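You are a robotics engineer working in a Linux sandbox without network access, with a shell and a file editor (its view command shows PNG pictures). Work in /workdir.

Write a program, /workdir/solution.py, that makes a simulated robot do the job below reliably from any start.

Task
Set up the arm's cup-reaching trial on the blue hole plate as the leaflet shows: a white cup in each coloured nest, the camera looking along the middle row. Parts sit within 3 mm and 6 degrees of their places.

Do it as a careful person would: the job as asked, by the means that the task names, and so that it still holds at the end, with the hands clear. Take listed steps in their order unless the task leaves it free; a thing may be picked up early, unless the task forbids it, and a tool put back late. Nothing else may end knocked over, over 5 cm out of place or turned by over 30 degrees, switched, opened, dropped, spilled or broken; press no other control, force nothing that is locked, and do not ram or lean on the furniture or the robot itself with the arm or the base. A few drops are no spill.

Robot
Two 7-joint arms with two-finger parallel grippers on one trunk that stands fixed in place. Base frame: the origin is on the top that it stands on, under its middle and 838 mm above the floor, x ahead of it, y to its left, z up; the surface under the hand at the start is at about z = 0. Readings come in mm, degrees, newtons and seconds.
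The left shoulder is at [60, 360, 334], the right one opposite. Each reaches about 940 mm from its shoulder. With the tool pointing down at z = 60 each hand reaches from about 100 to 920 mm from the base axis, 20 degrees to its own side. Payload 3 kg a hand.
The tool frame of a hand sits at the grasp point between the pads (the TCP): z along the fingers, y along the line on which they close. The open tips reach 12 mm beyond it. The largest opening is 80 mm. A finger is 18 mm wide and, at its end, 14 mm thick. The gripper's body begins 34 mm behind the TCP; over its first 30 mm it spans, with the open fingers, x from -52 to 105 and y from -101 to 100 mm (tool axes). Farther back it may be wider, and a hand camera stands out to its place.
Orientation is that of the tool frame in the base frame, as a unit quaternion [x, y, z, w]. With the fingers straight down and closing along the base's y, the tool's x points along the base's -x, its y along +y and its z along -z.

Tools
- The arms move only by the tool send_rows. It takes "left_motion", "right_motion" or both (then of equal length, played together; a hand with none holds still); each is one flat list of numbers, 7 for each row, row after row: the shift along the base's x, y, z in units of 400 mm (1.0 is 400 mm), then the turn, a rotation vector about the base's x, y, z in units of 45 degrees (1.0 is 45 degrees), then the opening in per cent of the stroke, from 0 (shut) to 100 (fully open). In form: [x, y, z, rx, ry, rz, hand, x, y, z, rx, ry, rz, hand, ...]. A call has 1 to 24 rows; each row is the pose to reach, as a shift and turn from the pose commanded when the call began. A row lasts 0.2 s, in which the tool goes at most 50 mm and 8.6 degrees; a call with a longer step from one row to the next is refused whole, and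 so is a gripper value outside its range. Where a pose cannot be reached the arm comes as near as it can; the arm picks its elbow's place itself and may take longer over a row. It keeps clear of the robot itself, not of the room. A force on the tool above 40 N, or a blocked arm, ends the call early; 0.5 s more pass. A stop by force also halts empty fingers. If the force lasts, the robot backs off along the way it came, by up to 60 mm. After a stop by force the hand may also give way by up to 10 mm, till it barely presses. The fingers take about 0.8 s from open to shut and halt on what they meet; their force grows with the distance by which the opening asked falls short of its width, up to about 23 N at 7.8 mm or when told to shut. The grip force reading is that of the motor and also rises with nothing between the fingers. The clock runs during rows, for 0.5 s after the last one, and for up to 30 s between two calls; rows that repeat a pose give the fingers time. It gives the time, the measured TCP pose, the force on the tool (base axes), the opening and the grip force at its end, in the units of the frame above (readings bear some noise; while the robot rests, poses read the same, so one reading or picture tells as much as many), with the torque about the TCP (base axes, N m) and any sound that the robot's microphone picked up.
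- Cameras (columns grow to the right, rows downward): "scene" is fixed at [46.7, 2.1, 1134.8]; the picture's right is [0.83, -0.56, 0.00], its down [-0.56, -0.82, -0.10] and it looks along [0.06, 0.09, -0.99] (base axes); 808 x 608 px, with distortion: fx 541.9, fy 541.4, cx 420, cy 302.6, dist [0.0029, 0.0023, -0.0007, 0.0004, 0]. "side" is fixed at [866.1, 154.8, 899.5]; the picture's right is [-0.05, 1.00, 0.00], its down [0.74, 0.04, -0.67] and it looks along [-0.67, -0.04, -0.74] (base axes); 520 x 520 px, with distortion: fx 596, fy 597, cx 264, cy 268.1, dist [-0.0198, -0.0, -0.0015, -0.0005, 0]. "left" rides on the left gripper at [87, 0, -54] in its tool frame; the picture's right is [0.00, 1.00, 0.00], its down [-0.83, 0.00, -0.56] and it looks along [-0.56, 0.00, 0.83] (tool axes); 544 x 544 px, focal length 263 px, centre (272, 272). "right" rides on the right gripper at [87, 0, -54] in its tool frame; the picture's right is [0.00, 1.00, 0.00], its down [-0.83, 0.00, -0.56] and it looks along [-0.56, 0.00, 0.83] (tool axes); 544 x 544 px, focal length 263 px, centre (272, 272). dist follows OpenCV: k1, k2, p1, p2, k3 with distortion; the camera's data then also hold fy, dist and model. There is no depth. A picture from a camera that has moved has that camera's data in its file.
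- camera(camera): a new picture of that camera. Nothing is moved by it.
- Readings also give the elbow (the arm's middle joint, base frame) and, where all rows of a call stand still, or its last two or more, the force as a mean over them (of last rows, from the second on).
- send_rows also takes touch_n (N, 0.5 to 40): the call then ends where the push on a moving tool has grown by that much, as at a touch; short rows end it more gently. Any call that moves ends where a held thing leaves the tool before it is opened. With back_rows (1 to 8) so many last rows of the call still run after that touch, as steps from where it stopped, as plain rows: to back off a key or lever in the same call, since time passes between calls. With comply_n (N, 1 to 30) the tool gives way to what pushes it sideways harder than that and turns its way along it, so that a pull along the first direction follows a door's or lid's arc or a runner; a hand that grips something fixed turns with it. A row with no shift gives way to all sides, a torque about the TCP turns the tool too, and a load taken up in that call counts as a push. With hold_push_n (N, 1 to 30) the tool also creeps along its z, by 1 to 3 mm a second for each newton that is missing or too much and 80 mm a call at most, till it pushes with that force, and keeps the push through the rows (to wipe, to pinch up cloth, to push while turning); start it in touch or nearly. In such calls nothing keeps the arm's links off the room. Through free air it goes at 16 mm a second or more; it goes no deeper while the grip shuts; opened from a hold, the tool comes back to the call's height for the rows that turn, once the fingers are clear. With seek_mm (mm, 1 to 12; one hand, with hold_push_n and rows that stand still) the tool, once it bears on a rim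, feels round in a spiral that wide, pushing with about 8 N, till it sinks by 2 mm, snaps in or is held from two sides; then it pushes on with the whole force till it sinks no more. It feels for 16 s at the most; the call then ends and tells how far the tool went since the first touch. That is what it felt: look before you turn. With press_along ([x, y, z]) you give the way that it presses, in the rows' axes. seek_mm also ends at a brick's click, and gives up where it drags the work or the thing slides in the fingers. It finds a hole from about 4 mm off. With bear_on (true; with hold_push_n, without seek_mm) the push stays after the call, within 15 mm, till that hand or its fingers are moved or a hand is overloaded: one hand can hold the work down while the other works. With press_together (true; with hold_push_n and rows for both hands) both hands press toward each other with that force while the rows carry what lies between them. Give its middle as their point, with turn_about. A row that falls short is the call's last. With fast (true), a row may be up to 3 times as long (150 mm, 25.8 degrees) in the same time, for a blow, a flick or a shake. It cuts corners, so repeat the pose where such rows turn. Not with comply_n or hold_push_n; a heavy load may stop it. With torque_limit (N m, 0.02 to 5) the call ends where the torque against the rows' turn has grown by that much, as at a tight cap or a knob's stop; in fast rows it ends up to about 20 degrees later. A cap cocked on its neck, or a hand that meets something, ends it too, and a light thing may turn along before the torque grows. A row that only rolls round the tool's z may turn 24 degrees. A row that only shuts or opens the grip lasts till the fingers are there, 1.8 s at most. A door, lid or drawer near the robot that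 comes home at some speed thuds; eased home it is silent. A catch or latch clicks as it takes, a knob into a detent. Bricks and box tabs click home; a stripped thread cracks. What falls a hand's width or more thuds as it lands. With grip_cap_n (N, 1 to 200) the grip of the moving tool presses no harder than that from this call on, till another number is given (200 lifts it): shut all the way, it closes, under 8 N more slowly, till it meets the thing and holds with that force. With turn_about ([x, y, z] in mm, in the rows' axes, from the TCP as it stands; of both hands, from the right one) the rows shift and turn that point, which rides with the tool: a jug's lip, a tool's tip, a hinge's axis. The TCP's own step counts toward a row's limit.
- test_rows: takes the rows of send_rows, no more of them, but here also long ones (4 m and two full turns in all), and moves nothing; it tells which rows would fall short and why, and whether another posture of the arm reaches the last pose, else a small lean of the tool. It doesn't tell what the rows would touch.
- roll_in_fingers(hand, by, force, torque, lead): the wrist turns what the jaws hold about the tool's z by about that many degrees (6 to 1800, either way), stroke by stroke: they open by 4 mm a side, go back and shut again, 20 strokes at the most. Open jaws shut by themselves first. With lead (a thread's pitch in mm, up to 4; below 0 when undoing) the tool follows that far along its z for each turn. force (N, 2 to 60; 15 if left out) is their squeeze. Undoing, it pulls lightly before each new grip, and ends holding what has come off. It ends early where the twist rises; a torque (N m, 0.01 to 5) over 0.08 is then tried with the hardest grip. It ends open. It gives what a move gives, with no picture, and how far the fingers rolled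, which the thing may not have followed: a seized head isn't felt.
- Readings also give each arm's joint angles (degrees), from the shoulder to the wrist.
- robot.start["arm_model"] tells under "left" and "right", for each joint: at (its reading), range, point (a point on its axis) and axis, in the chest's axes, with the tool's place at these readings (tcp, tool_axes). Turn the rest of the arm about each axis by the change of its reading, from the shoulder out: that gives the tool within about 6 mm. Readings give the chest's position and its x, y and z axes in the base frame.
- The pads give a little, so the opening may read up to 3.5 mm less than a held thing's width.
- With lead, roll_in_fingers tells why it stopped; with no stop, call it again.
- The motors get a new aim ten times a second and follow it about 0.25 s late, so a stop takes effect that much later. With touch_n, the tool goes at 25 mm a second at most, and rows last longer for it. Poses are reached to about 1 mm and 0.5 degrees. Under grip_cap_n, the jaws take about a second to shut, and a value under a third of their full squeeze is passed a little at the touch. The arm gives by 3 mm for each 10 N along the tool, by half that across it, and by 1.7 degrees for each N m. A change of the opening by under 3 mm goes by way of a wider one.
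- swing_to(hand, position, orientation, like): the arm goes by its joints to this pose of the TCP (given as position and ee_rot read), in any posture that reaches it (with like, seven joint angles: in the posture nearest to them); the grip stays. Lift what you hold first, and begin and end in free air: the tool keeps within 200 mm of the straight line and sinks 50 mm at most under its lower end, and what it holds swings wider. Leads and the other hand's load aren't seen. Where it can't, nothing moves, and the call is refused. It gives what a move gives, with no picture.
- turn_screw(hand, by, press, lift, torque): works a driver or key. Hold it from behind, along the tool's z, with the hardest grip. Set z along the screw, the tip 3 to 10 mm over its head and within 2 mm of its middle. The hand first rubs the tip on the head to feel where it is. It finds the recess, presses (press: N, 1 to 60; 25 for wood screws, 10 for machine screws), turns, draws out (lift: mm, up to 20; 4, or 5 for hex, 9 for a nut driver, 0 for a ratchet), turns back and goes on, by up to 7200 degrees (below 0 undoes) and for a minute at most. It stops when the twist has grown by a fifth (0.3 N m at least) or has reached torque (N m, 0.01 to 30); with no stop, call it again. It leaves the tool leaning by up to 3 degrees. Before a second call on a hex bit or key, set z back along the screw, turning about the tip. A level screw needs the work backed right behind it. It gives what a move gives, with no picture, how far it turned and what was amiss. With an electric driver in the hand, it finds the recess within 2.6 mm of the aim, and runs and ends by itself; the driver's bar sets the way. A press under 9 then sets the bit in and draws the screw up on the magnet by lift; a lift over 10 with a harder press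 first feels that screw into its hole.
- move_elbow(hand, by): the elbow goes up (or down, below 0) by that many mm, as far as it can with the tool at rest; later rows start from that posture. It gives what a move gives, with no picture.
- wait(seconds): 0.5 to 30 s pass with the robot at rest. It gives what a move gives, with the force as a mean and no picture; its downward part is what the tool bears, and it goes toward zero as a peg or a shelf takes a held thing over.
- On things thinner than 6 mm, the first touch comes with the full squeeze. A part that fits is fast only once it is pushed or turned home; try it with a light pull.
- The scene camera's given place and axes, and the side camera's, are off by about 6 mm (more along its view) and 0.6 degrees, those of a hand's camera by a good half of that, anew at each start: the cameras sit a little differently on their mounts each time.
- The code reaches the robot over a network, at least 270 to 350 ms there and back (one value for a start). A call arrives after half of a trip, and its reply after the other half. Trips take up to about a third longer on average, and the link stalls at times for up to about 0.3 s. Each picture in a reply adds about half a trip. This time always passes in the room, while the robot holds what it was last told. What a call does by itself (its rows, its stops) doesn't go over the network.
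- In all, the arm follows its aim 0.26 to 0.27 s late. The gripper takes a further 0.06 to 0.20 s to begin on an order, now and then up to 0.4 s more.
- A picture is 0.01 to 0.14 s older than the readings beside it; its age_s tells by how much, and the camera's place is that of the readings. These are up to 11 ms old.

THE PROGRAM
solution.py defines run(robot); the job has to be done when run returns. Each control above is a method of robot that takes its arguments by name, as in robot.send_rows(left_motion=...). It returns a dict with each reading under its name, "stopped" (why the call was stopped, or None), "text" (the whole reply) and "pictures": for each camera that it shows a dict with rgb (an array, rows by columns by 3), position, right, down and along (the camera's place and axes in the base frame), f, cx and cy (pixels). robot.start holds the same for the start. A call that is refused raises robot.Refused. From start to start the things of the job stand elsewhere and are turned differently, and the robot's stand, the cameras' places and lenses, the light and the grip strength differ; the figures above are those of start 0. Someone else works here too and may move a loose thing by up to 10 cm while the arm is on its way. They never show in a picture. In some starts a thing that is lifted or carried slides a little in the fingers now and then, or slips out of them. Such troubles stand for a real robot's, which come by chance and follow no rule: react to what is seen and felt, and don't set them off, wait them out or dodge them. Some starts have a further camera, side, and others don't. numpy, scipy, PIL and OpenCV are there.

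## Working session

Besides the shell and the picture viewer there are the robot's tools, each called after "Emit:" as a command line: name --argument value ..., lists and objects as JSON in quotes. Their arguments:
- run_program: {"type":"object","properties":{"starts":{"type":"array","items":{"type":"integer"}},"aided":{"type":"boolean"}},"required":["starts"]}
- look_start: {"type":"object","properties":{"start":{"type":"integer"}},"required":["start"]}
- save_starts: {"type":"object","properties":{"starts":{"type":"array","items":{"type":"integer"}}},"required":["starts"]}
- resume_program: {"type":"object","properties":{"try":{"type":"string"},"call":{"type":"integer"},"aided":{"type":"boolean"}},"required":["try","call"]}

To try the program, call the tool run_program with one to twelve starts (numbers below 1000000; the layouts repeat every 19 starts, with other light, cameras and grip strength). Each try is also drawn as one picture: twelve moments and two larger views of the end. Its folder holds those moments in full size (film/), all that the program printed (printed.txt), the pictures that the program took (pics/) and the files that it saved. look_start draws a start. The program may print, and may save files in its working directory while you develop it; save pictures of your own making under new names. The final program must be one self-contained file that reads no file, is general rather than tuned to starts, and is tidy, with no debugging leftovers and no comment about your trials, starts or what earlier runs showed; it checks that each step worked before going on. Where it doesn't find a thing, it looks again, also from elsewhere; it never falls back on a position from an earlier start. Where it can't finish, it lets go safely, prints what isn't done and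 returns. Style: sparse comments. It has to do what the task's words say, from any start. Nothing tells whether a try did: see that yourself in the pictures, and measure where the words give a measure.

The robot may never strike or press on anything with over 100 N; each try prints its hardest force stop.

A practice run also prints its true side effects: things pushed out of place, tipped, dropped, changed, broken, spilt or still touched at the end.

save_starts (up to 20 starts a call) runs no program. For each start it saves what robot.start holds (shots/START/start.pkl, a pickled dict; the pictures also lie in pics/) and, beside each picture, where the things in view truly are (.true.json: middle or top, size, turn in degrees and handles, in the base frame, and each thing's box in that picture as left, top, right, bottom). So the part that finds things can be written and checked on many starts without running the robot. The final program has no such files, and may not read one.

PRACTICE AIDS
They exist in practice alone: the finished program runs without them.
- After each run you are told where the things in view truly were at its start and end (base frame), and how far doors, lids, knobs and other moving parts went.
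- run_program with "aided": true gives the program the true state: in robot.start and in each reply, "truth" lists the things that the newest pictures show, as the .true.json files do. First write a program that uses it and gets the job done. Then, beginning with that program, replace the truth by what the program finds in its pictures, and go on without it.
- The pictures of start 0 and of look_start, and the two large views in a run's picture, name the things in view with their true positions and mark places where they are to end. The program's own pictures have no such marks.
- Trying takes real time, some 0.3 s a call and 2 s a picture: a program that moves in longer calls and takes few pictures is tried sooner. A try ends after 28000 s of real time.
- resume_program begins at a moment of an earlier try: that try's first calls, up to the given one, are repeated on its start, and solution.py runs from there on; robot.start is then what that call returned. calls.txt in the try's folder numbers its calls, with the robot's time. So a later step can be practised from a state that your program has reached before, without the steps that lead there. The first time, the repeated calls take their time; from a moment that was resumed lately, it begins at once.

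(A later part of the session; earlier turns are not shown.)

```bash
cd /workdir; cat src/30_parts.py src/40_vision.py
```

```text
# ---------------------------------------------------------------- the things

DECK, PEG = 18., 14.
PAINTED, ANY, BARE = 1, 0, -1
HOLES = {f'{column}{row}': np.array([55. * (row - 2), 55. * (2 - k), DECK])
         for k, column in enumerate('ABCDE') for row in (1, 2, 3)}
ALL_HOLES = np.array(list(HOLES.values()) + [(x, y, DECK) for x in (-105, -35, 35, 105) for y in (-225, 225)])


def around(r, z, angle):
    return np.stack(np.broadcast_arrays(r * np.cos(angle), r * np.sin(angle), z), -1)


class Shape:
    """A turned body. Its profile lists (radius, height, coat of the next stretch), from the foot's middle round."""

    def __init__(self, paint, profile, rods, grips=(), rests=(), anchor=None):
        self.paint, self.rods, self.grips, self.rests = paint, rods, grips, rests
        self.peg = PEG if profile[:4] == PEG_PROFILE else 0.
        self.corners = corners = np.array([point[:2] for point in profile], float)
        coats = np.array([point[2] for point in profile[:-1]])
        self.length, self.radius = corners[:, 1].max(), corners[:, 0].max()
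        self.middle = np.array([0, 0, self.length / 2])
        steps = np.diff(corners, axis=0)
        normals = unit(steps[:, ::-1] * (1, -1))
        inside = cv2.fillPoly(np.zeros((700, 160), np.uint8), [np.int32(corners * 5 + (0, 10))], 1)
        self.inside = cv2.erode(inside, np.ones((5, 5), np.uint8)) > 0
        self.stretches = [(*(corners[k] + steps[k] * (j + .5) / n), *normals[k], k) for k in range(len(steps))
                          for n in [max(1, round(np.linalg.norm(steps[k]) / 3))] for j in range(n)]
        r, z, nr, nz, k = self.stretches = np.array(self.stretches).T
        angle = np.arange(5 * len(r)) * 2.4
        r, z, nr, nz, k = np.repeat(self.stretches, 5, 1)
        self.skin, self.skin_normals, self.coats = around(r, z, angle), around(nr, nz, angle), coats[k.astype(int)]
        rings = [(*corners[k], 2 * np.pi * j / n, *normals[k - 1], *normals[k],
                  normals[k - 1] @ normals[k] < .6 or coats[k - 1] * coats[k] < 0)
                 for k in range(1, len(steps)) for n in [int(1.5 * corners[k, 0])] for j in range(n)]
        r, z, angle, nr0, nz0, nr1, nz1, crease = np.array(rings).T
        self.rings, self.ring_ways = around(r, z, angle), around(1, 0, angle + np.pi / 2)
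        self.ring_faces, self.creases = np.stack([around(nr0, nz0, angle), around(nr1, nz1, angle)]), crease > 0
        self.balls = np.c_[np.vstack([self.rings[::4], self.skin[::4]]), np.zeros(len(self.rings[::4]) + len(self.skin[::4]))]
        self.anchor = anchor or self.middle[2]

    def solids(self, T):
        return [rod(*size, T) for size in self.rods]

    def in_sight(self, points, eye):
        ray = points[:, None] + unit(eye - points)[:, None] * np.arange(1, 70, 1.2)[:, None]
        row, column = np.int32(ray[..., 2] * 5 + 10.5), np.int32(np.hypot(ray[..., 0], ray[..., 1]) * 5 + .5)
        return ~self.inside[row.clip(0, 699), column.clip(0, 159)].any(1)

    def outline(self, eye):
        """What an eye in the shape's frame sees: edge points, their directions, painted points and bare points."""
        facing = (self.ring_faces * (eye - self.rings)).sum(-1) > 0
        ring = self.creases | (facing[0] != facing[1])
        r, z, nr, nz, _ = self.stretches[:, self.stretches[2] > .05]
        cosine = (r - nz * (eye[2] - z) / nr) / (np.hypot(*eye[:2]) + 1e-6)
        r, z, nr, nz, cosine = np.array([r, z, nr, nz, cosine])[:, np.abs(cosine) < 1]
        angles = np.arctan2(eye[1], eye[0]) + np.outer((1, -1), np.arccos(cosine))
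        points = np.vstack([self.rings[ring], *around(r, z, angles)])
        ways = np.vstack([self.ring_ways[ring], *around(-nz, nr, angles)])
        seen = self.in_sight(points, eye)
        face = ((self.skin_normals * unit(eye - self.skin)).sum(-1) > .25) & (self.coats != ANY)
        face[face] = self.in_sight(self.skin[face], eye)
        return points[seen], ways[seen], self.skin[face & (self.coats == PAINTED)], self.skin[face & (self.coats == BARE)]


class Leaflet:
    """The leaflet's stand, known by its edges, its printed grid and its blue drawings; the origin is under its face."""
    face = spin(1, rad(-60))
    paint, middle, radius = 'blue', spot(face, (150, 0, 0)), 150
    across = np.array([(u, y, 0) for u in (6, 101, 189, 276) for y in range(-195, 200, 15)], float)
    upward = np.array([(u, y, 0) for y in (-210, -67, 67, 210) for u in range(15, 300, 15)], float)
    balls = carry(face, np.vstack([across, upward]))
    ways = carry(face, np.repeat([(0., 1, 0), (1, 0, 0)], (len(across), len(upward)), 0))
    drawings = carry(face, np.array([(u + du, y + dy, 0.) for u, y in ((44, -128), (233, 132), (40, -8))
                                     for du in (-8, 8) for dy in (-22, 22)]))

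    def outline(self, eye):
        return self.balls, self.ways, self.drawings, self.drawings[:0]

    def solids(self, T):
        return [box((0, -212, -60), (308, 212, 2), T @ self.face), box((60, -212, 0), (200, 212, 100), T),
                box((120, -212, 0), (200, 212, 230), T)]


PEG_PROFILE = [(0, 0, ANY), (4, 0, ANY), (5.9, 2, ANY), (5.9, PEG, ANY)]


def coated(coat, *corners):
    return [(r, z, coat) for r, z in corners]


def post(length, paint):
    banded = paint != 'black'
    body = (coated(BARE, (13, PEG)) + coated(PAINTED, (13, 16.8)) + coated(BARE, (13, 26), (13, length)) if banded
            else coated(PAINTED, (13, PEG), (13, length)))
    return Shape(paint, PEG_PROFILE + body + coated(ANY, (6.2, length), (6.2, length - 16), (0, length - 16)),
                 [(6, 0, PEG), (13, PEG, length)], [(26, PEG, length)],
                 [(0, length / 2), (90, 13), (180, length / 2)], 21 if banded else None)


def nest(paint):
    return Shape(paint, PEG_PROFILE + coated(PAINTED, (26, PEG), (26, 29), (23, 29), (22.3, 20), (0, 20)),
                 [(6, 0, PEG), (26, PEG, 29)], [(52, PEG, 29), (12, 0, PEG)], [(0, 14.5), (34, 14.5), (90, 26), (180, 14.5)], 21)


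CUP = Shape('white', coated(PAINTED, (0, 0), (18.8, 0), (26.8, 50)) + coated(ANY, (23.7, 50), (17, 3.5), (0, 3.5)),
            [(22, 0, 18), (24.5, 18, 34), (26.5, 34, 50)], [(52, 28, 50), (44, 2, 26)], [(0, 25), (81, 22.5), (180, 25)])
CAMERA = Shape('white', PEG_PROFILE + coated(PAINTED, (21, PEG), (22.8, 15.5), (22.8, 29.2), (15, 32), (15, 35), (20.2, 43),
                                             (20.2, 64.8), (18.5, 67.5), (12, 74.5), (6, 76.7), (0, 77.2)),
               [(6, 0, PEG), (22.8, PEG, 30), (20.2, 30, 70), (13, 70, 77)], [(45.6, 15, 30), (40.4, 44, 64)],
               [(0, 38.5), (59, 29), (78, 24), (93, 21)], 55)
LENS = Shape('black', coated(ANY, (0, 15)) + coated(PAINTED, (10.9, 15), (10.9, 28.1), (0, 28.1)), [(11.5, 15, 29.5)])
BLOB = Shape('white', coated(PAINTED, *[(22 * np.sin(a), 22 - 22 * np.cos(a)) for a in np.linspace(0, np.pi, 9)]), [])
LENS_MOUNT = pose((0, 0, 55), turn(0, np.pi / 2))
LEAFLET = Leaflet()
SHAPES = {'tall post': post(94, 'green'), 'medium post': post(69, 'yellow'), 'short post': post(44, 'red'),
          'mast': post(129, 'black'), 'green nest': nest('green'), 'yellow nest': nest('yellow'), 'red nest': nest('red'),
          'cup 1': CUP, 'cup 2': CUP, 'cup 3': CUP, 'camera': CAMERA}
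TOWERS = [('short post', 'red nest', 'D1'), ('medium post', 'yellow nest', 'C3'), ('tall post', 'green nest', 'E3')]
NEST_FLOOR = 20


def on_top(name, hole):
    return HOLES[hole] + (SHAPES[name].length - 2 * PEG) * UP


# The leaflet's steps in order: the kind of part, and the place of its foot on the plate.
STEPS = ([(name, HOLES[hole] - PEG * UP) for name, _, hole in TOWERS[::-1]] + [('mast', HOLES['A2'] - PEG * UP)]
         + [(name, on_top(below, hole)) for below, name, hole in TOWERS] + [('camera', on_top('mast', 'A2'))]
         + [('cup', on_top(below, hole) + NEST_FLOOR * UP) for below, _, hole in TOWERS])


def fixtures(plate):
    """The table, which comes first, its plate and rails, and the robot's trunk."""
    return [box((-900, -900, -200), (900, 900, 0), plate), box((-80, -135, 0), (80, 135, DECK), plate),
            box((-12, -158, 0), (12, 158, 5), plate)] + TRUNK + [
        box((-reach, y - 16, 0), (reach, y + 16, top), plate) for y in (-225, 225) for reach, top in ((125, DECK), (147, 5))]


def walls(plate, ahead=385):
    """The cell's frame behind the leaflet and the bounds to either side."""
    return [box((ahead, -900, 0), (900, 900, 1500), plate), box((-900, -1200, 0), (900, -745, 1500), plate),
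            box((-900, 730, 0), (900, 1200, 1500), plate), box((345, 220, 0), (900, 430, 60), plate)]


# ---------------------------------------------------------------- pictures

def ramp(value, low, high):
    return np.clip((value - low) / (high - low), 0, 1).astype(np.float32)


def blur(image, sigma):
    return cv2.GaussianBlur(image, (0, 0), sigma)


def paint_maps(rgb):
    """How much each pixel looks like each paint, after balancing the picture on its grey areas."""
    rgb = blur(rgb.astype(np.float32), .7) + 6
    upper = rgb[:340:4, ::4].reshape(-1, 3)
    grey = np.median(upper[upper.max(1) < 1.4 * upper.min(1)], 0)
    r, g, b = np.log(rgb / grey).transpose(2, 0, 1)
    light, tint = np.maximum(np.maximum(r, g), b), np.maximum(np.maximum(r, g), b) - np.minimum(np.minimum(r, g), b)
    plain = ramp(tint, .4, .22)
    return {'red': ramp(r - g, .3, .55) * ramp(g - b, .45, .25),
            'yellow': ramp(g - b, .25, .55) * ramp(r - g, -.05, .05),
            'green': ramp(g - r, .12, .35) * ramp(g - b, -.05, .08),
            'blue': ramp(b - r, .25, .45) * ramp(b - g, .03, .12),
            'black': ramp(light, -.45, -.8) * ramp(tint, .6, .4),
            'white': plain * ramp(light, -.7, -.3)}


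def edge_fields(rgb):
    """Edge strength and doubled direction, evened out so that faint edges count too; sharp and blurred."""
    light = blur((rgb.astype(np.float32) / 255) ** 2.2, .7)
    scale = 32 * (blur(light, 3.) + .004) ** .7
    gx, gy = (cv2.Scharr(light, cv2.CV_32F, *order) / scale for order in ((1, 0), (0, 1)))
    field = np.dstack([(gx * gx - gy * gy).mean(2), 2 * (gx * gy).mean(2)])
    strength = np.linalg.norm(field, axis=2) ** .5
    floor = .025 + 2 * np.median(strength[:340])
    level = blur(cv2.dilate(strength, np.ones((3, 3))), 1.)
    sharp = field / ((strength + 1e-6) * np.hypot(level, floor))[..., None]
    return [sharp, 1.6 * blur(sharp, 1.5), 2.6 * blur(sharp, 3.)]


def project(points, place, optics):
    (focal, cx, cy), place = optics, place.astype(points.dtype)
    x, y, z = place[:3, :3].T @ (points.reshape(-1, 3).T - place[:3, 3:])
    scale = focal / np.maximum(z, 1)
    return np.stack([cx + x * scale, cy + y * scale], -1).reshape(points.shape[:-1] + (2,))


class View:
    def __init__(self, picture, hand, width, mount, robot_solids):
        self.hand, self.robot_solids = hand, robot_solids
        self.given = pose(picture['position'], np.array([picture[k] for k in ('right', 'down', 'along')]).T)
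        self.place = self.given @ mount
        self.optics = float(picture['f']), float(picture['cx']) - .5, float(picture['cy']) - .5
        rgb = np.asarray(picture['rgb'], np.uint8)
        mask = self.beside_hand(width, mount, rgb.shape[:2])
        self.blueness, self.open = rgb[..., 2].copy(), np.uint8(255 * mask)
        self.paints = {paint: np.uint8(255 * image * mask) for paint, image in paint_maps(rgb).items()}
        self.edges = [np.int16(np.dstack([field, mask]) * mask[..., None] * 4096) for field in edge_fields(rgb)]

    def beside_hand(self, width, mount, shape):
        mask = np.ones(shape, np.float32)
        pieces = [(piece + (0, width / 2, 0)) * (1, side, 1) for piece in FINGER_OUTLINES for side in (1, -1)]
        for corners in pieces + [PALM_OUTLINE]:
            hull = cv2.convexHull(project(corners, HAND_CAMERA @ mount, self.optics).round().astype(np.int32))
            cv2.fillConvexPoly(mask, hull, 0)
        mask[[0, 1, -1]] = mask[:, [0, 1, -2, -1]] = 0
        return mask

    def weight(self, point):
        return min(1, (330 / np.linalg.norm(self.place[:3, 3] - point)) ** 2)

    def project(self, points):
        return project(points, self.place, self.optics)

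    def sample(self, image, points):
        return self.pixels(image, self.project(points))

    @staticmethod
    def pixels(image, uv):
        count = uv.size // 2
        flat = np.zeros((count // 512 + 1, 512, 2), np.float32)
        flat.reshape(-1, 2)[:count] = np.clip(uv.reshape(-1, 2), -9, 9999)
        values = cv2.remap(image, flat, None, cv2.INTER_LINEAR).reshape((-1,) + image.shape[2:])
        return values[:count].reshape(uv.shape[:-1] + image.shape[2:]) / np.float32(255 if image.dtype == np.uint8 else 4096)


def seen_share(views, paint, points):
    """The share of the views that show this paint at each point."""
    return (sum(view.sample(view.paints[paint], points) for view in views)
            / (sum(view.sample(view.open, points) for view in views) + .3))


def level_grid(xs, ys, z):
    return np.stack(np.meshgrid(xs, ys, [z], indexing='ij'), -1)[:, :, 0].astype(float)


# ---------------------------------------------------------------- the plate, and the cameras' mounts

def rough_plate(views):
    grid = level_grid(np.arange(0, 700, 3), np.arange(-500, 500, 3), DECK)
    count, labels, stats, _ = cv2.connectedComponentsWithStats(np.uint8(seen_share(views, 'blue', grid) > .5))
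    if count < 2 or stats[1:, 4].max() * 9 < 20000:
        return None
    centre, size, angle = cv2.minAreaRect(np.float32(grid[labels == 1 + stats[1:, 4].argmax()][:, :2]))
    options = [pose((*centre, 0), turn(2, rad(angle + 90 * (size[0] > size[1]) + half))) for half in (0, 180)]
    stripe = level_grid(np.arange(-90, -60, 2), np.arange(-130, 130, 10), DECK)
    return max(options, key=lambda T: seen_share(views, 'yellow', carry(T, stripe)).sum()) @ pose((-4, 0, 0))


def spot_holes(view, plate):
    """The plate's open holes, each as its place on the plate and its pixel."""
    found, steps = [], np.arange(-18, 18.1, .5)
    patch = level_grid(steps, steps, 0)
    for hole in HOLES.values():
        points = carry(plate, patch + hole)
        sight = view.place[:3, 3] - spot(plate, hole)
        if view.sample(view.open, points).min() < 1 or sight[2] < .55 * np.linalg.norm(sight):
            continue
        blueness, blue = view.sample(view.blueness, points), view.sample(view.paints['blue'], points) > .5
        if blue.mean() < .6:
            continue
        count, labels = cv2.connectedComponents(np.uint8(blueness < .7 * np.median(blueness[blue])))
        for label in range(1, count):
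            blob = patch[labels == label]
            centre = blob.mean(0)
            reach = np.linalg.norm(patch - centre, axis=2)
            if (60 < len(blob) / 4 < 165 and reach[labels == label].max() < 1.22 * np.sqrt(len(blob) / 4 / np.pi)
                    and blue[(reach > 9) & (reach < 11)].mean() > .8):
                found.append([*hole, *view.project(spot(plate, hole + centre))])
    return np.array(found)


def fit_mounts(sightings, plate):
    """Fits the plate's pose and both cameras' mounts to all the holes seen so far."""
    def unpack(x):
        mounts = {hand: pose(m[:3], Rot.from_rotvec(m[3:] / 600).as_matrix()) for hand, m in zip(SIDE, x[3:].reshape(2, 6))}
        return pose((*(plate[:2, 3] + x[:2]), 0), turn(2, x[2] / 200) @ plate[:3, :3]), mounts

    def misses(x):
        T, mounts = unpack(x)
        out = [(project(carry(T, holes[:, :3]), given @ mounts[hand], optics) - holes[:, 3:]).ravel()
               for hand, given, optics, holes in sightings]
        return np.concatenate(out + [.01 * x[:3], .08 * x[3:]])

    return unpack(least_squares(misses, np.zeros(15), loss='soft_l1', f_scale=.3).x)
```

```bash
cd /workdir; cat src/45_fit.py src/50_world.py
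```

```text
# ---------------------------------------------------------------- fitting shapes to pictures

FREE, FLAT = np.eye(6), np.eye(6)[[0, 1, 5]]


def in_plain_view(view, points, solids):
    eye, centre = view.place[:3, 3], points.mean(0)
    reach, spread = np.linalg.norm(eye - centre), np.linalg.norm(points - centre, axis=1).max()
    steps = np.r_[3:40:4, 40:reach - 40:10]
    line = centre + np.outer(steps, unit(eye - centre))
    near = [solid for solid in solids + view.robot_solids if distance([solid], line, spread + 9).min() < spread + 8]
    return distance(near, points[:, None] + unit(eye - points)[:, None] * steps[:, None], 1.).min(1) > -.5


def glimpses(shape, T, views, solids):
    """For each view, the shape's edge and surface points that nothing hides."""
    out = []
    for view in views:
        eye, middle = view.place[:3, 3], spot(T, shape.middle)
        if np.linalg.norm(eye - middle) > 600 + shape.radius or view.sample(view.open, carry(T, shape.balls[:, :3])).mean() < .15:
            continue
        points, ways, painted, bare = shape.outline(spot(np.linalg.inv(T), eye))
        if len(points) > 5:
            seen = np.split(in_plain_view(view, carry(T, np.vstack([points, painted, bare])), solids),
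                            np.cumsum([len(points), len(painted)]))
            if seen[0].sum() > 5:
                out.append((view, view.weight(middle), points[seen[0]], ways[seen[0]], painted[seen[1]], bare[seen[2]]))
    return out


def edge_support(view, level, points, ways):
    uv = view.project(points)
    du, dv = np.moveaxis(view.project(points + ways) - uv, -1, 0)
    field = view.pixels(view.edges[level], uv)
    support = (field[..., 0] * (dv * dv - du * du) - 2 * field[..., 1] * du * dv) / (du * du + dv * dv + 1e-9)
    return support.sum(-1), field[..., 2].sum(-1)


def paint_support(view, paint, points):
    if not points.size:
        return np.zeros((2, len(points)))
    return view.sample(view.paints[paint], points).sum(-1), view.sample(view.open, points).sum(-1)


def verdict(tally):
    """How well a pose agrees with the pictures: 0.4 and more where the thing is, 0.2 and less elsewhere."""
    edges, edge_count, painted, painted_count, stained, bare_count = tally
    colour = (painted + .7) / (painted_count + 1) - stained / (bare_count + 1)
    return edges / (edge_count + 12) * (.2 + .8 * np.clip(colour, 0, 1))


def match(shape, seen, poses, level=0):
    tally = np.zeros((6, len(poses)))
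    for view, weight, points, ways, painted, bare in seen:
        tally += weight * np.array([*edge_support(view, level, carry(poses, points), ways @ np.swapaxes(poses[:, :3, :3], 1, 2)),
                                    *paint_support(view, shape.paint, carry(poses, painted)),
                                    *paint_support(view, shape.paint, carry(poses, bare))])
    return verdict(tally)


def nudged(T, pivot, twists):
    """T shifted (mm) and turned about the pivot (degrees)."""
    return pose(pivot + twists[..., :3], Rot.from_rotvec(twists[..., 3:], degrees=True).as_matrix()) @ pose(-pivot) @ T


def refine(shape, T, views, solids, freedoms, levels=(2, 1, 0), trust=0.):
    """Climbs to the best match near T. Each row of `freedoms` is a twist the size of the doubt along it.

    Straying from T by that much costs `trust`, which pins down what the pictures leave open.
    """
    rng, spread, score, strayed = np.random.default_rng(0), np.eye(len(freedoms)), 0., 0.
    for level in levels:
        seen = glimpses(shape, T, views, solids)
        pivot, mean = spot(T, shape.middle), np.zeros(len(freedoms))
        for _ in range(3 if level else 5):
            tries = rng.multivariate_normal(mean, spread, 25 * len(freedoms))
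            tries[0] = mean
            scores = match(shape, seen, nudged(T, pivot, tries @ freedoms), level) - trust * ((strayed + tries) ** 2).sum(1)
            best = tries[np.argsort(-scores)[:4 * len(freedoms)]]
            spread = .8 * (best - mean).T @ (best - mean) / len(best) + .1 * spread
            mean, score = best.mean(0), scores.max()
        T, strayed = nudged(T, pivot, mean @ freedoms), strayed + mean
        spread += .02 * np.eye(len(freedoms))
    return T, score


def loose(T, shift, lean):
    return np.vstack([shift * FREE[:3], lean * np.c_[np.zeros((2, 3)), T[:3, :2].T]])


def find_leaflet(views, plate):
    places = level_grid(np.arange(60, 400, 8), np.arange(-350, 350, 8), 0).reshape(-1, 3)
    poses = (plate @ pose(places[:, None], turn(2, rad(np.arange(-45, 46, 3))))).reshape(-1, 4, 4)
    blue = np.concatenate([seen_share(views, 'blue', carry(some, LEAFLET.drawings)).mean(1) for some in np.array_split(poses, 8)])
    poses = poses[np.argsort(-blue)[:600]]
    scores = match(LEAFLET, [(view, 1, *LEAFLET.outline(None)) for view in views], poses, 2)
    return max((refine(LEAFLET, T, views, [], FLAT * [[6], [6], [2]], (2, 1)) for T in poses[np.argsort(-scores)[:3]]),
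               key=lambda fit: fit[1])


@functools.cache
def sketches(shape):
    """A few edge and surface points of the shape as seen from every tenth degree off its axis."""
    outlines = [shape.outline(shape.middle + 350 * np.array([np.sin(a), 0, np.cos(a)])) for a in rad(np.arange(.1, 181, 10))]
    few = [[part[np.linspace(0, len(part) - 1, count).astype(int)] if len(part) else np.full((count, 3), 1e4)
            for part, count in zip(outline, (36, 36, 6, 6))] for outline in outlines]
    points, ways, painted, bare = (np.array(part) for part in zip(*few))
    return np.concatenate([ways, points - shape.middle, painted - shape.middle, bare - shape.middle], 1, dtype=np.float32)


def rough_match(shape, poses, views):
    centres, axes, tally = np.float32(spot(poses, shape.middle)), poses[:, :3, 2], np.zeros((6, len(poses)))
    for view in views:
        sight = view.place[:3, 3] - centres
        reach = np.linalg.norm(sight, axis=1)
        within = np.flatnonzero((view.sample(view.open, centres[:, None])[:, 0] > 0) & (reach < 620))
        for k in np.array_split(within, 1 + len(within) // 3000) if len(within) else []:
            rise = (sight[k] * axes[k]).sum(1)
            toward = unit(sight[k] - rise[:, None] * axes[k])
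            table = sketches(shape)[np.degrees(np.arccos(rise / (reach[k] + 1e-3)) / 10).round().astype(int)]
            table = table @ np.float32(np.stack([toward, np.cross(axes[k], toward), axes[k]], 1))
            points, painted, bare = np.split(table[:, 36:] + centres[k, None], (36, 42), 1)
            tally[:, k] += np.minimum(1, (330 / reach[k]) ** 2) * [
                *edge_support(view, 2, points, table[:, :36]), *paint_support(view, shape.paint, painted),
                *paint_support(view, shape.paint, bare)]
    return verdict(tally)


def likely_poses(shape, views, plate, seats, solids):
    """Resting poses all over the table that look most like the shape, best first."""
    floor = carry(plate, level_grid(np.arange(-360, 400, 6), np.arange(-480, 500, 6), 0))
    floor = floor + DECK * UP * (distance(solids, floor + 10 * UP) < 0)[..., None]
    tinges = [cv2.dilate(view.paints[shape.paint], np.ones((9, 9))) for view in views]
    poses = [plate @ pose(ALL_HOLES - shape.peg * UP), np.array(seats)]
    for lean, height in shape.rests:
        anchors = floor + UP * (height + (shape.anchor - shape.middle[2]) * np.cos(rad(lean)))
        share = sum(view.sample(tinge, anchors) for view, tinge in zip(views, tinges)) / (
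            sum(view.sample(view.open, anchors) for view in views) + .5)
        anchors = anchors[(share > .25) & (distance(solids, anchors) > 6)]
        if len(anchors) > 400 and lean % 180:
            anchors = anchors[np.argsort(-rough_match(BLOB, pose(anchors - BLOB.middle), views))[:400]] if shape.paint == 'white' else anchors
        headings = rad(np.arange(0, 360, 15) if lean % 180 else [0])
        poses.append((pose(anchors[:, None], turn(2, headings) @ turn(1, rad(lean))) @ pose(-shape.anchor * UP)).reshape(-1, 4, 4))
    poses = np.concatenate(poses)
    poses = poses[distance(solids, carry(poses, np.outer([PEG + 5, shape.length - 5], UP))).min(1) > 3]
    scores = rough_match(shape, poses, views)
    while len(poses) and scores.max() > 0:
        best = poses[scores.argmax()]
        yield best
        other = (np.linalg.norm(spot(poses, shape.middle) - spot(best, shape.middle), axis=1) > 16) | (poses[:, :3, 2] @ best[:3, 2] < .75)
        poses, scores = poses[other], scores[other]


# ---------------------------------------------------------------- what is known of the table

SURE, DOUBTFUL, GONE = .44, .3, .2
PLAIN_LENS = .15
DEV_FITS = []  #DEV


def lens_solids(name, T):
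    return LENS.solids(T @ LENS_MOUNT) if name == 'camera' else []


def part_solids(name, T):
    return SHAPES[name].solids(T) + lens_solids(name, T)


def part_balls(name):
    if name != 'camera':
        return SHAPES[name].balls
    return np.vstack([CAMERA.balls, np.c_[carry(LENS_MOUNT, LENS.balls[:, :3]), LENS.balls[:, 3]]])


def aligned(T, axis, pivot):
    """T turned the short way about a point of its own, so that its z lies along the axis."""
    return pose(spot(T, pivot), Rot.align_vectors([axis], [T[:3, 2]])[0].as_matrix() @ T[:3, :3]) @ pose(-pivot)


def alike(shape, A, B, shift, lean):
    return np.linalg.norm(spot(A - B, shape.middle)) < shift and A[:3, 2] @ B[:3, 2] > np.cos(lean)


def dark_area(T, headings, views, solids):
    """For each heading of the lens: how much of it shows dark, less what should and does not."""
    mounts = spin(2, headings) @ LENS_MOUNT
    points = carry(mounts, LENS.skin).reshape(-1, 3)
    normals = carry(pose(R=mounts[:, :3, :3]), LENS.skin_normals * np.hypot(*LENS.skin[:, :2].T)[:, None]).reshape(-1, 3)
    total, placed = 0, carry(T, points)
    for view in views:
        eye = spot(np.linalg.inv(T), view.place[:3, 3])
        area = (normals * unit(eye - points)).sum(-1).clip(0) * CAMERA.in_sight(points, eye) * in_plain_view(view, placed, solids)
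        total += view.weight(T[:3, 3]) * area * (view.sample(view.paints['black'], placed) - .4 * view.sample(view.open, placed))
    return total.reshape(len(headings), -1).sum(1) / 100


def fit_lens(T, views, solids, within=180):
    """Turns the trial camera about its axis to where its lens is seen, and tells how plainly it is."""
    headings = rad(np.linspace(-within, within, 49))
    areas = dark_area(T, headings, views, solids)
    T, headings = T @ spin(2, headings[areas.argmax()]), rad(np.arange(-10, 10.1, .5))
    seen = glimpses(LENS, T @ LENS_MOUNT, views, solids + CAMERA.solids(T))
    lenses = T @ spin(2, headings) @ LENS_MOUNT
    scores = match(LENS, seen, lenses, 1) + match(LENS, seen, lenses) - headings ** 2
    return T @ spin(2, headings[scores.argmax()]), areas.max()


class World:
    def __init__(self):
        self.plate = self.leaflet = None
        self.mounts = {hand: np.eye(4) for hand in SIDE}
        self.parts, self.views, self.sightings = {}, [], []
        self.held, self.mirages = None, []

    def missing(self):
        return [name for name in SHAPES if name not in self.parts and name != self.held]

    def loose_solids(self, without):
        return [solid for name, T in self.parts.items() if name not in without for solid in part_solids(name, T)]

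    def solids(self, *without):
        """Everything in the way of an arm. What has not been found yet is given ample room."""
        if self.plate is None:
            return TRUNK + walls(pose((210, 60, 0)), 470) + [box((-900, -900, -200), (1100, 900, 268))]
        stand = LEAFLET.solids(self.leaflet) if self.leaflet is not None else [box((130, -400, 0), (500, 400, 268), self.plate)]
        return fixtures(self.plate) + walls(self.plate) + stand + self.loose_solids(without)

    def hiding(self, *without):
        stand = LEAFLET.solids(self.leaflet) if self.leaflet is not None else []
        return (fixtures(self.plate) + walls(self.plate) + pedestal('left') + pedestal('right') + stand
                + self.loose_solids(without))

    def seat(self, step):
        return self.plate @ pose(STEPS[step][1])

    def seats(self, name):
        return [self.seat(step) for step, (kind, _) in enumerate(STEPS) if name.startswith(kind)]

    def clutter(self, *without):
        return TRUNK + pedestal('left') + pedestal('right') + LEAFLET.solids(self.leaflet) + self.loose_solids(without)

    def trial(self):
        return [rod(27, 0, 80, self.seat(step)) for step in range(len(STEPS))]

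    def open_ground(self, radius):
        """Level places of this radius on the table and on the plate."""
        grid = level_grid(np.arange(-180, 200, 15), np.arange(-375, 380, 15), 0).reshape(-1, 3)
        on_plate = (np.abs(grid[:, :2]) < (80 - radius, 135 - radius)).all(1)
        on_table = distance(fixtures(np.eye(4))[1:3] + fixtures(np.eye(4))[-4:], grid) > radius
        return carry(self.plate, np.vstack([grid[on_plate] + DECK * UP, grid[on_table]]))

    def occupant(self, step):
        """The part that sits in this step's place as it should, or None."""
        for name, T in self.parts.items():
            shift, twist = gap(self.seat(step), T)
            if (name.startswith(STEPS[step][0]) and np.linalg.norm(shift) < 2.6 and tilt(T) < rad(4)
                    and (name != 'camera' or abs(twist[2]) < rad(3))):
                return name

    def unplaced(self):
        placed = [self.occupant(step) for step in range(len(STEPS))]
        return [name for name in self.tops() if name not in placed]

    def tops(self):
        return [name for name, T in self.parts.items() if not self.covered(T)]

    def stack(self, name):
        return [other for other, T in self.parts.items() if np.hypot(*gap(T, self.parts[name])[0][:2]) < 5]

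    def floor(self, shape, T):
        """The height of the foot of a part that stands here: on the table, on the plate or a rail, or in a hole."""
        raised_ground = distance(fixtures(self.plate), T[:3, 3] * (1, 1, 0) + 10 * UP) < 0
        in_hole = np.hypot(*(carry(self.plate, ALL_HOLES) - T[:3, 3])[:, :2].T).min() < 4
        return DECK * raised_ground - shape.peg * in_hole

    def calibrate(self, views):
        for view in views:
            holes = spot_holes(view, self.plate)
            if len(holes) > 2:
                self.sightings.append((view.hand, view.given, view.optics, holes))
        self.plate, self.mounts = fit_mounts(self.sightings, self.plate)
        for view in self.views + views:
            view.place = view.given @ self.mounts[view.hand]

    def find_furniture(self):
        if self.plate is None:
            self.plate = rough_plate(self.views)
            for _ in range(2 if self.plate is not None else 0):
                self.sightings = []
                self.calibrate(self.views)
            if len(self.sightings) < 3:
                self.plate = None
        if self.plate is not None:
            T, score = find_leaflet(self.views, self.plate)
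            self.leaflet = T if score > DOUBTFUL else self.leaflet

    def fit(self, name, T, solids):
        """The best pose near T and its score; a pose that floats, sinks in or is hardly in view scores less."""
        shape, views = SHAPES[name], self.views
        T, score = refine(shape, T, views, solids, loose(T, 4, 8))
        seats = [seat for seat in self.seats(name) if np.linalg.norm(gap(T, seat)[0]) < 6]
        if tilt(T) < rad(8):
            T = aligned(T, UP, shape.middle)
            drop = (seats[0][2, 3] if seats else self.floor(shape, T)) - T[2, 3]
            T, score = refine(shape, raised(T, drop * (abs(drop) < (3 if seats else 7))), views, solids, FLAT[:2], (1, 0))
            score += .03
        if name == 'camera':
            T, area = fit_lens(T, views, solids)
            score += np.clip(.2 * (area - .2), -.1, .05)
        points = part_balls(name)[:, :3]
        points = points[points[:, 2] >= shape.peg] if tilt(T) < .1 and T[2, 3] > 2 else points
        adrift = 0 if seats else abs(distance(solids, carry(T, points)).min())
        sights = sum(weight * view.sample(view.open, carry(T, edge)).mean() for view, weight, edge, *_ in glimpses(shape, T, views, solids))
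        mirages = sum(other is shape and alike(shape, T, mirage, 15, rad(30)) for other, mirage in self.mirages)
        return T, score - min(.03 * max(adrift - 2, 0), .2) - .2 * max(1.6 - sights, 0) - .05 * mirages

    def find(self, name, hints, least):
        solids, best = self.hiding(), (None, least)
        guesses = likely_poses(SHAPES[name], self.views, self.plate, self.seats(name), solids)
        for k, T in enumerate(itertools.chain(hints, itertools.islice(guesses, 12))):
            if k > 1 and best[1] > SURE:
                break
            best = max(best, self.fit(name, T, solids), key=lambda fit: fit[1])
        if best[0] is not None:
            self.parts[name] = best[0]
            print('found', name, round(best[1], 2), spot(best[0], SHAPES[name].middle).round(1), np.degrees(tilt(best[0])).round())  #DEV

    def search(self, least):
        """Checks the known parts in the last survey's pictures, top ones first, then looks for the others."""
        wanted, doubted = self.missing(), {}
        for name in reversed([name for name in SHAPES if name in self.parts]):
            known = self.parts[name]
            if not self.covered(known):
                T, score = self.fit(name, known, self.hiding(name))
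                print('again', name, round(score, 2), spot(T - known, SHAPES[name].middle).round(1), np.degrees(gap(known, T)[1]).round())  #DEV
                if score < DOUBTFUL:
                    doubted[name] = self.parts.pop(name)
                elif not alike(SHAPES[name], known, T, 3, rad(6)) or name == 'camera' and T[:3, 1] @ known[:3, 1] < np.cos(rad(4)):
                    self.parts[name] = T
        for name in wanted:
            self.find(name, [], least)
        for name, known in doubted.items():
            if self.covered(known):
                self.parts[name] = known
            else:
                self.find(name, [known], least)

    def covered(self, T):
        """Whether another part rests on top of the one at T."""
        return any(np.hypot(*gap(T, other)[0][:2]) < 5 and other[2, 3] > T[2, 3] + 10 for other in self.parts.values())

    def track(self, name, view, must_see):
        """Where a close picture shows a known part, with the score, which is None if it is hardly in view."""
        shape, T = SHAPES[name], self.parts[name]
        solids = self.hiding(name) + lens_solids(name, T)
        seen = glimpses(shape, T, [view], solids)
        whole = len(shape.outline(spot(np.linalg.inv(T), view.place[:3, 3]))[0])
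        share = sum(weight * view.sample(view.open, carry(T, edge)).sum() for _, weight, edge, *_ in seen) / whole
        if share < (.25 if must_see else .7):
            return T, None
        freedoms = FLAT[:2 if tilt(T) < rad(3) else 3] * 1.5
        found, score = refine(shape, T, [view], solids, freedoms, (1, 0), .004)
        return (found, score) if alike(shape, T, found, 3, rad(5)) else refine(shape, found, [view], solids, freedoms, trust=.002)

    def lose(self, name):
        self.mirages.append((SHAPES[name], self.parts.pop(name)))


def fit_in_hand(name, tool, grip, view, solids):
    """The held part's pose in the tool's frame, where it may have slid or turned between the pads."""
    shape, T = SHAPES[name], tool @ grip
    (x, y, z), middle = tool[:3, :3].T, spot(T, shape.middle)
    freedoms = np.array([np.r_[x, 0, 0, 0], np.r_[z, 0, 0, 0], np.r_[np.cross(y, middle - tool[:3, 3]) * rad(1), y]])

    def fit(start, doubts, levels):
        return refine(shape, start, [view], solids + lens_solids(name, start), freedoms * np.c_[doubts], levels, .012)

    best, score = fit(T, [1, .7, .8], (1, 0))
    bar, seen = max(score + .09, DOUBTFUL), glimpses(shape, T, [view], solids + lens_solids(name, T))
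    DEV_FITS[:] = (best, score), (best, 0)  #DEV
    for angle in (0, -15, 15, -30, 30):
        starts = nudged(T, middle, level_grid(np.arange(-32, 33, 4), np.arange(-8, 37, 4), angle).reshape(-1, 3) @ freedoms)
        starts = starts[distance(shape.solids(np.eye(4)), spot(np.linalg.inv(starts), tool[:3, 3])) < 9]
        odds = match(shape, seen, starts, 2) - .003 * np.linalg.norm(spot(starts - T, shape.middle), axis=1)
        slid, score = fit(starts[odds.argmax()], [3, 3, 6 if angle else 2], (2, 1, 0))
        end_on = abs(unit(view.place[:3, 3] - middle) @ slid[:3, 2]) > np.cos(rad(18))
        if score > DEV_FITS[1][1] and not (angle and end_on): DEV_FITS[1] = slid, score  #DEV
        if score > bar and not (angle and end_on):
            best, bar = slid, score + .03
    if name == 'camera':
        turned, area = fit_lens(best, [view], solids, 15)
        best = turned if area > PLAIN_LENS else best
    return np.linalg.inv(tool) @ best
```

```bash
cd /workdir; cat src/60_plan.py
```

```text
# ---------------------------------------------------------------- choosing a grasp

STANDOFF, LIFT = 70., 60.
SPINS = spin(2, rad(np.arange(0, 360, 15)))
PARKED_ARM = {hand: arm_solids(hand, PARKED, ARMS_APART) for hand in SIDE}
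Grasp = collections.namedtuple('Grasp', 'cost hold width key places place_costs')
Plan = collections.namedtuple('Plan', 'cost hand hold width opening entry')
NO_PLAN = Plan(np.inf, *[None] * 5)


def body_room(shape, holds, balls):
    """How far the hand stays from the part's own turned body."""
    points = carry(holds, balls[:, :3])
    across = np.hypot(points[..., 0], points[..., 1])[..., None] - shape.stretches[0]
    return (np.hypot(across, points[..., 2:] - shape.stretches[1]).min(-1) - balls[:, 3]).min(-1)


@functools.cache
def grips(shape):
    """Ways to hold the shape, by width: tool poses in its frame that close along its y, their pitches and costs."""
    out = []
    for width, low, high in shape.grips:
        heights = np.linspace(low + 4, high - 4, 2 + int((high - low) / 9))
        pitch, height, back = np.array(list(itertools.product(range(-170, 181, 10), heights, (0, 4, 7)))).T
        holds = pose(np.outer(height, UP), pointing_down(0, rad(pitch))) @ pose(np.outer(-back, UP))
        line = carry(np.linalg.inv(holds), np.outer(np.arange(low + .5, high), UP))
        overlap = ((np.abs(line[..., 0]) < 8) & (line[..., 2] > -6) & (line[..., 2] < 10.5)).sum(1)
        usable = ((overlap >= 7) & (body_room(shape, holds, hand_balls(width + 2)) > -.5) & (body_room(shape, holds, PALM) > 8)
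                  & ((back == 0) | (np.abs(pitch) > 25)))
        shallow = (14 - high + height).clip(0) * (np.abs(pitch) < 35)
        cost = 2.5 * (1 - overlap / 16).clip(0) + .015 * back ** 2 + .012 * np.abs(height - shape.middle[2]) + .06 * shallow
        out.append((width, holds[usable], pitch[usable], cost[usable]))
    return out


def hand_costs(tools, opening, solids, wanted=True, steepest=rad(86)):
    """The cost of having the hand at each tool pose, with its straight ways back and up. The table is solids[0]."""
    balls = hand_balls(opening)
    lean = np.arccos(np.clip(-tools[..., 2, 2], -1, 1))
    live = (lean < steepest) & wanted
    low, room = np.zeros(live.shape), np.full(live.shape, 20.)
    if live.any():
        low[live] = ball_room(solids[:1], tools[live], balls)
    live &= low > 2.4
    for move, length in [(backed, 0.)] + [(move, length) for length in (15., 35., 65.) for move in (backed, raised)]:
        if live.any():
            room[live] = np.minimum(room[live], ball_room(solids[1:], move(tools[live], length), balls, 62) - .04 * length)
            live &= room > 2
    return np.where(live, (lean / rad(45)) ** 2 + 3 * (1 - room / 12).clip(0) ** 2 + (1 - low / 8).clip(0), np.inf)


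def station(hand, T, solids, near, way_in):
    """The cost and the posture from which the arm goes straight in to T, and can leave back or up."""
    paths = {move: move(T, np.linspace(0, length, 4)) for move, length in ((backed, STANDOFF), (raised, LIFT))}
    if ball_room(PARKED_ARM[OTHER[hand]], np.concatenate(list(paths.values())), PALM).min() < 10:
        return np.inf, None
    Q, solids = postures(hand, T), solids + PARKED_ARM[OTHER[hand]]
    costs = awkwardness(Q) + .2 * swing_time(Q, near)
    order = np.argsort(costs)[:180:3]
    order = order[arm_room(hand, Q[order], solids) > 0] if len(order) else order
    if not len(order):
        return np.inf, None
    order = order[np.unique(np.linspace(0, 1, 7) ** 2 * (len(order) - 1) // 1).astype(int)]
    ways = {move: follow(hand, Q[order], path[1:]) for move, path in paths.items()}
    passed = np.concatenate(list(ways.values()), 1)
    jerk = np.max([np.abs(np.diff(way, axis=1, prepend=Q[order, None])).max((1, 2)) for way in ways.values()], 0)
    costs = costs[order] + .5 * awkwardness(passed).max(1) + 20 * (jerk - rad(9)).clip(0)
    costs[(arm_room(hand, passed, solids).min(1) < 0) | (jerk > rad(16))] = np.inf
    return costs.min(), ways[way_in][costs.argmin(), -1]


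def cheapest(known_costs, further_cost, patience):
    """The best of options whose further costs are slow to work out: its cost, its index and what came with it."""
    best, left = (np.inf, None, None), 8 * patience
    for k in np.argsort(known_costs):
        if known_costs[k] >= best[0] - .4 or left == 0:
            break
        cost, result = further_cost(k)
        left -= 1
        if known_costs[k] + cost < best[0]:
            best, left = (known_costs[k] + cost, k, result), patience
    return best


def best_station(hand, tools, costs, solids, near, way_in):
    return cheapest(costs, lambda k: station(hand, tools[k], solids, near, way_in), 12)


def level_spin(T):
    """The turn about a part's axis that brings its y level."""
    return spin(2, np.arctan2(T[2, 1], T[2, 0]) if tilt(T) > .05 else 0.)


def grasp_options(name, T, targets, solids, spare, steepest):
    """Grasps that leave the hand room at T and at a target. A single target is keyed: its heading counts."""
    keyed, spins, options = len(targets) == 1, level_spin(T) @ SPINS, []
    lens = lens_solids(name, T)
    for width, holds, pitches, hold_costs in grips(SHAPES[name]):
        picks, places = T @ spins @ holds[:, None], (targets @ spins if keyed else targets) @ holds[:, None]
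        wanted = (-places[..., 2, 2] > np.cos(steepest)).any(1, keepdims=True) & (ball_room(lens, picks, hand_balls(width)) > 3)
        pick_costs = hand_costs(picks, width + spare, solids + lens, wanted, steepest) + hold_costs[:, None]
        pick_costs += .3 * (1 + picks[..., :3, 0] @ T[:3, 1]) * bool(lens)
        wanted = np.isfinite(pick_costs) if keyed else np.isfinite(pick_costs).any(1, keepdims=True)
        place_costs = hand_costs(places, width + spare, solids, wanted, steepest)
        costs = pick_costs + (place_costs if keyed else place_costs.min(1, keepdims=True))
        for pitch, j in itertools.product(np.unique(pitches), range(len(spins))):
            k = np.where(pitches == pitch, costs[:, j], np.inf).argmin()
            ends = slice(j, j + 1) if keyed else slice(None)
            if pitches[k] == pitch and costs[k, j] < np.inf:
                options.append(Grasp(costs[k, j], spins[j] @ holds[k], width, (width, k, j * keyed), places[k, ends],
                                     place_costs[k, ends] - place_costs[k, ends].min()))
    return options


def plan_move(name, T, targets, solids, postures_now, failures):
    """The best grasp that takes a part from T to one of the target poses."""
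    def setback(tool):
        """A change of arms costs a little, and a grasp like one that has failed costs much."""
        failed = [gap(tool, other) for other_hand, other in failures if other_hand == hand]
        return (.6 * (np.abs(postures_now[hand] - PARKED).max() < .1)
                + sum(3 * np.exp(-3 * twist @ twist - shift @ shift / 2000) for shift, twist in failed))

    def arm_cost(k):
        grasp = grasps[k]
        if placing.get(grasp.key) == np.inf:
            return np.inf, None
        cost, entry = station(hand, T @ grasp.hold, solids, postures_now[hand], backed)
        if cost < np.inf and grasp.key not in placing:
            placing[grasp.key] = best_station(hand, grasp.places, grasp.place_costs, solids, entry, raised)[0]
        return cost + placing.get(grasp.key, 0), entry

    best = NO_PLAN
    for spare, steepest, surcharge, good_enough in ((14, 35, 0, 3.5), (14, 86, 0, 6), (8, 86, 1.2, np.inf)):
        grasps = grasp_options(name, T, targets, solids, spare, rad(steepest))
        for hand in SIDE:
            placing, known = {}, np.array([surcharge + grasp.cost + setback(T @ grasp.hold) for grasp in grasps])
            cost, k, entry = cheapest(np.where(known < best.cost - .4, known, np.inf), arm_cost, 40)
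            if cost < best.cost:
                best = Plan(cost, hand, grasps[k].hold, grasps[k].width, grasps[k].width + spare, entry)
        if best.cost < good_enough:
            break
    return best


def can_lift(name, T, solids):
    """Whether the hand has fair room to take a part straight up from where it is."""
    way = raised(T, np.arange(PEG + 2, 120, 8))
    return (ball_room(solids, way, part_balls(name)).min() > 1
            and any(grasp.cost < 5 for grasp in grasp_options(name, T, np.array([T, T]), solids, 14, rad(50))))


def roomiest(places, rooms, least, count, apart):
    chosen = []
    while len(chosen) < count and rooms.max() > least:
        chosen.append(places[rooms.argmax()])
        rooms = np.where(np.linalg.norm(places - chosen[-1], axis=1) < apart, 0, rooms)
    return pose(np.reshape(chosen, (-1, 1, 3)))


def standing_places(name, world):
    """Upright poses well clear of the other parts and of the trial to be: in a spare hole, or for a cup on the table."""
    shape, others = SHAPES[name], world.clutter(name) + world.trial()
    places = carry(world.plate, ALL_HOLES - PEG * UP) if shape.peg else world.open_ground(shape.radius + 3)
    rooms = distance(others, places + 20 * UP, 130) - .05 * np.linalg.norm(places - world.plate[:3, 3], axis=1)
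    return (roomiest(places, rooms, shape.radius, 10, 50) @ SPINS[::2]).reshape(-1, 4, 4)


def lying_places(name, world, T, for_long, lean=90):
    """Targets in which a part rests in the open, leaning about so much; the trial camera keeps its lens as it is in T."""
    shape = SHAPES[name]
    lean, height = min(shape.rests, key=lambda rest: abs(rest[0] - lean))
    rest, rolls = pose(height * UP, turn(1, rad(lean))) @ pose(-shape.middle), SPINS[::2 if lean == 180 else 12]
    if name == 'camera':
        rest, rolls = rest @ level_spin(rest) @ level_spin(T).T, SPINS[:1]
        rest = raised(rest, -carry(rest, part_balls(name)[:, :3])[:, 2].min())
    places = world.open_ground(np.hypot(shape.middle[2] * .7, shape.radius) + 3)
    rooms = distance(world.clutter(name) + world.trial() * for_long, places + 10 * UP, 170)
    rooms = rooms + places[:, 2] - .1 * np.linalg.norm(places - world.plate[:3, 3], axis=1)
    return [place[0] @ SPINS[(3 * k + j) % 24] @ rest @ rolls for k in (0, 2, 6, 4, 1, 7, 3, 5)
            for j, place in enumerate(roomiest(places, rooms, shape.middle[2] + 15, 4, 110))]
```

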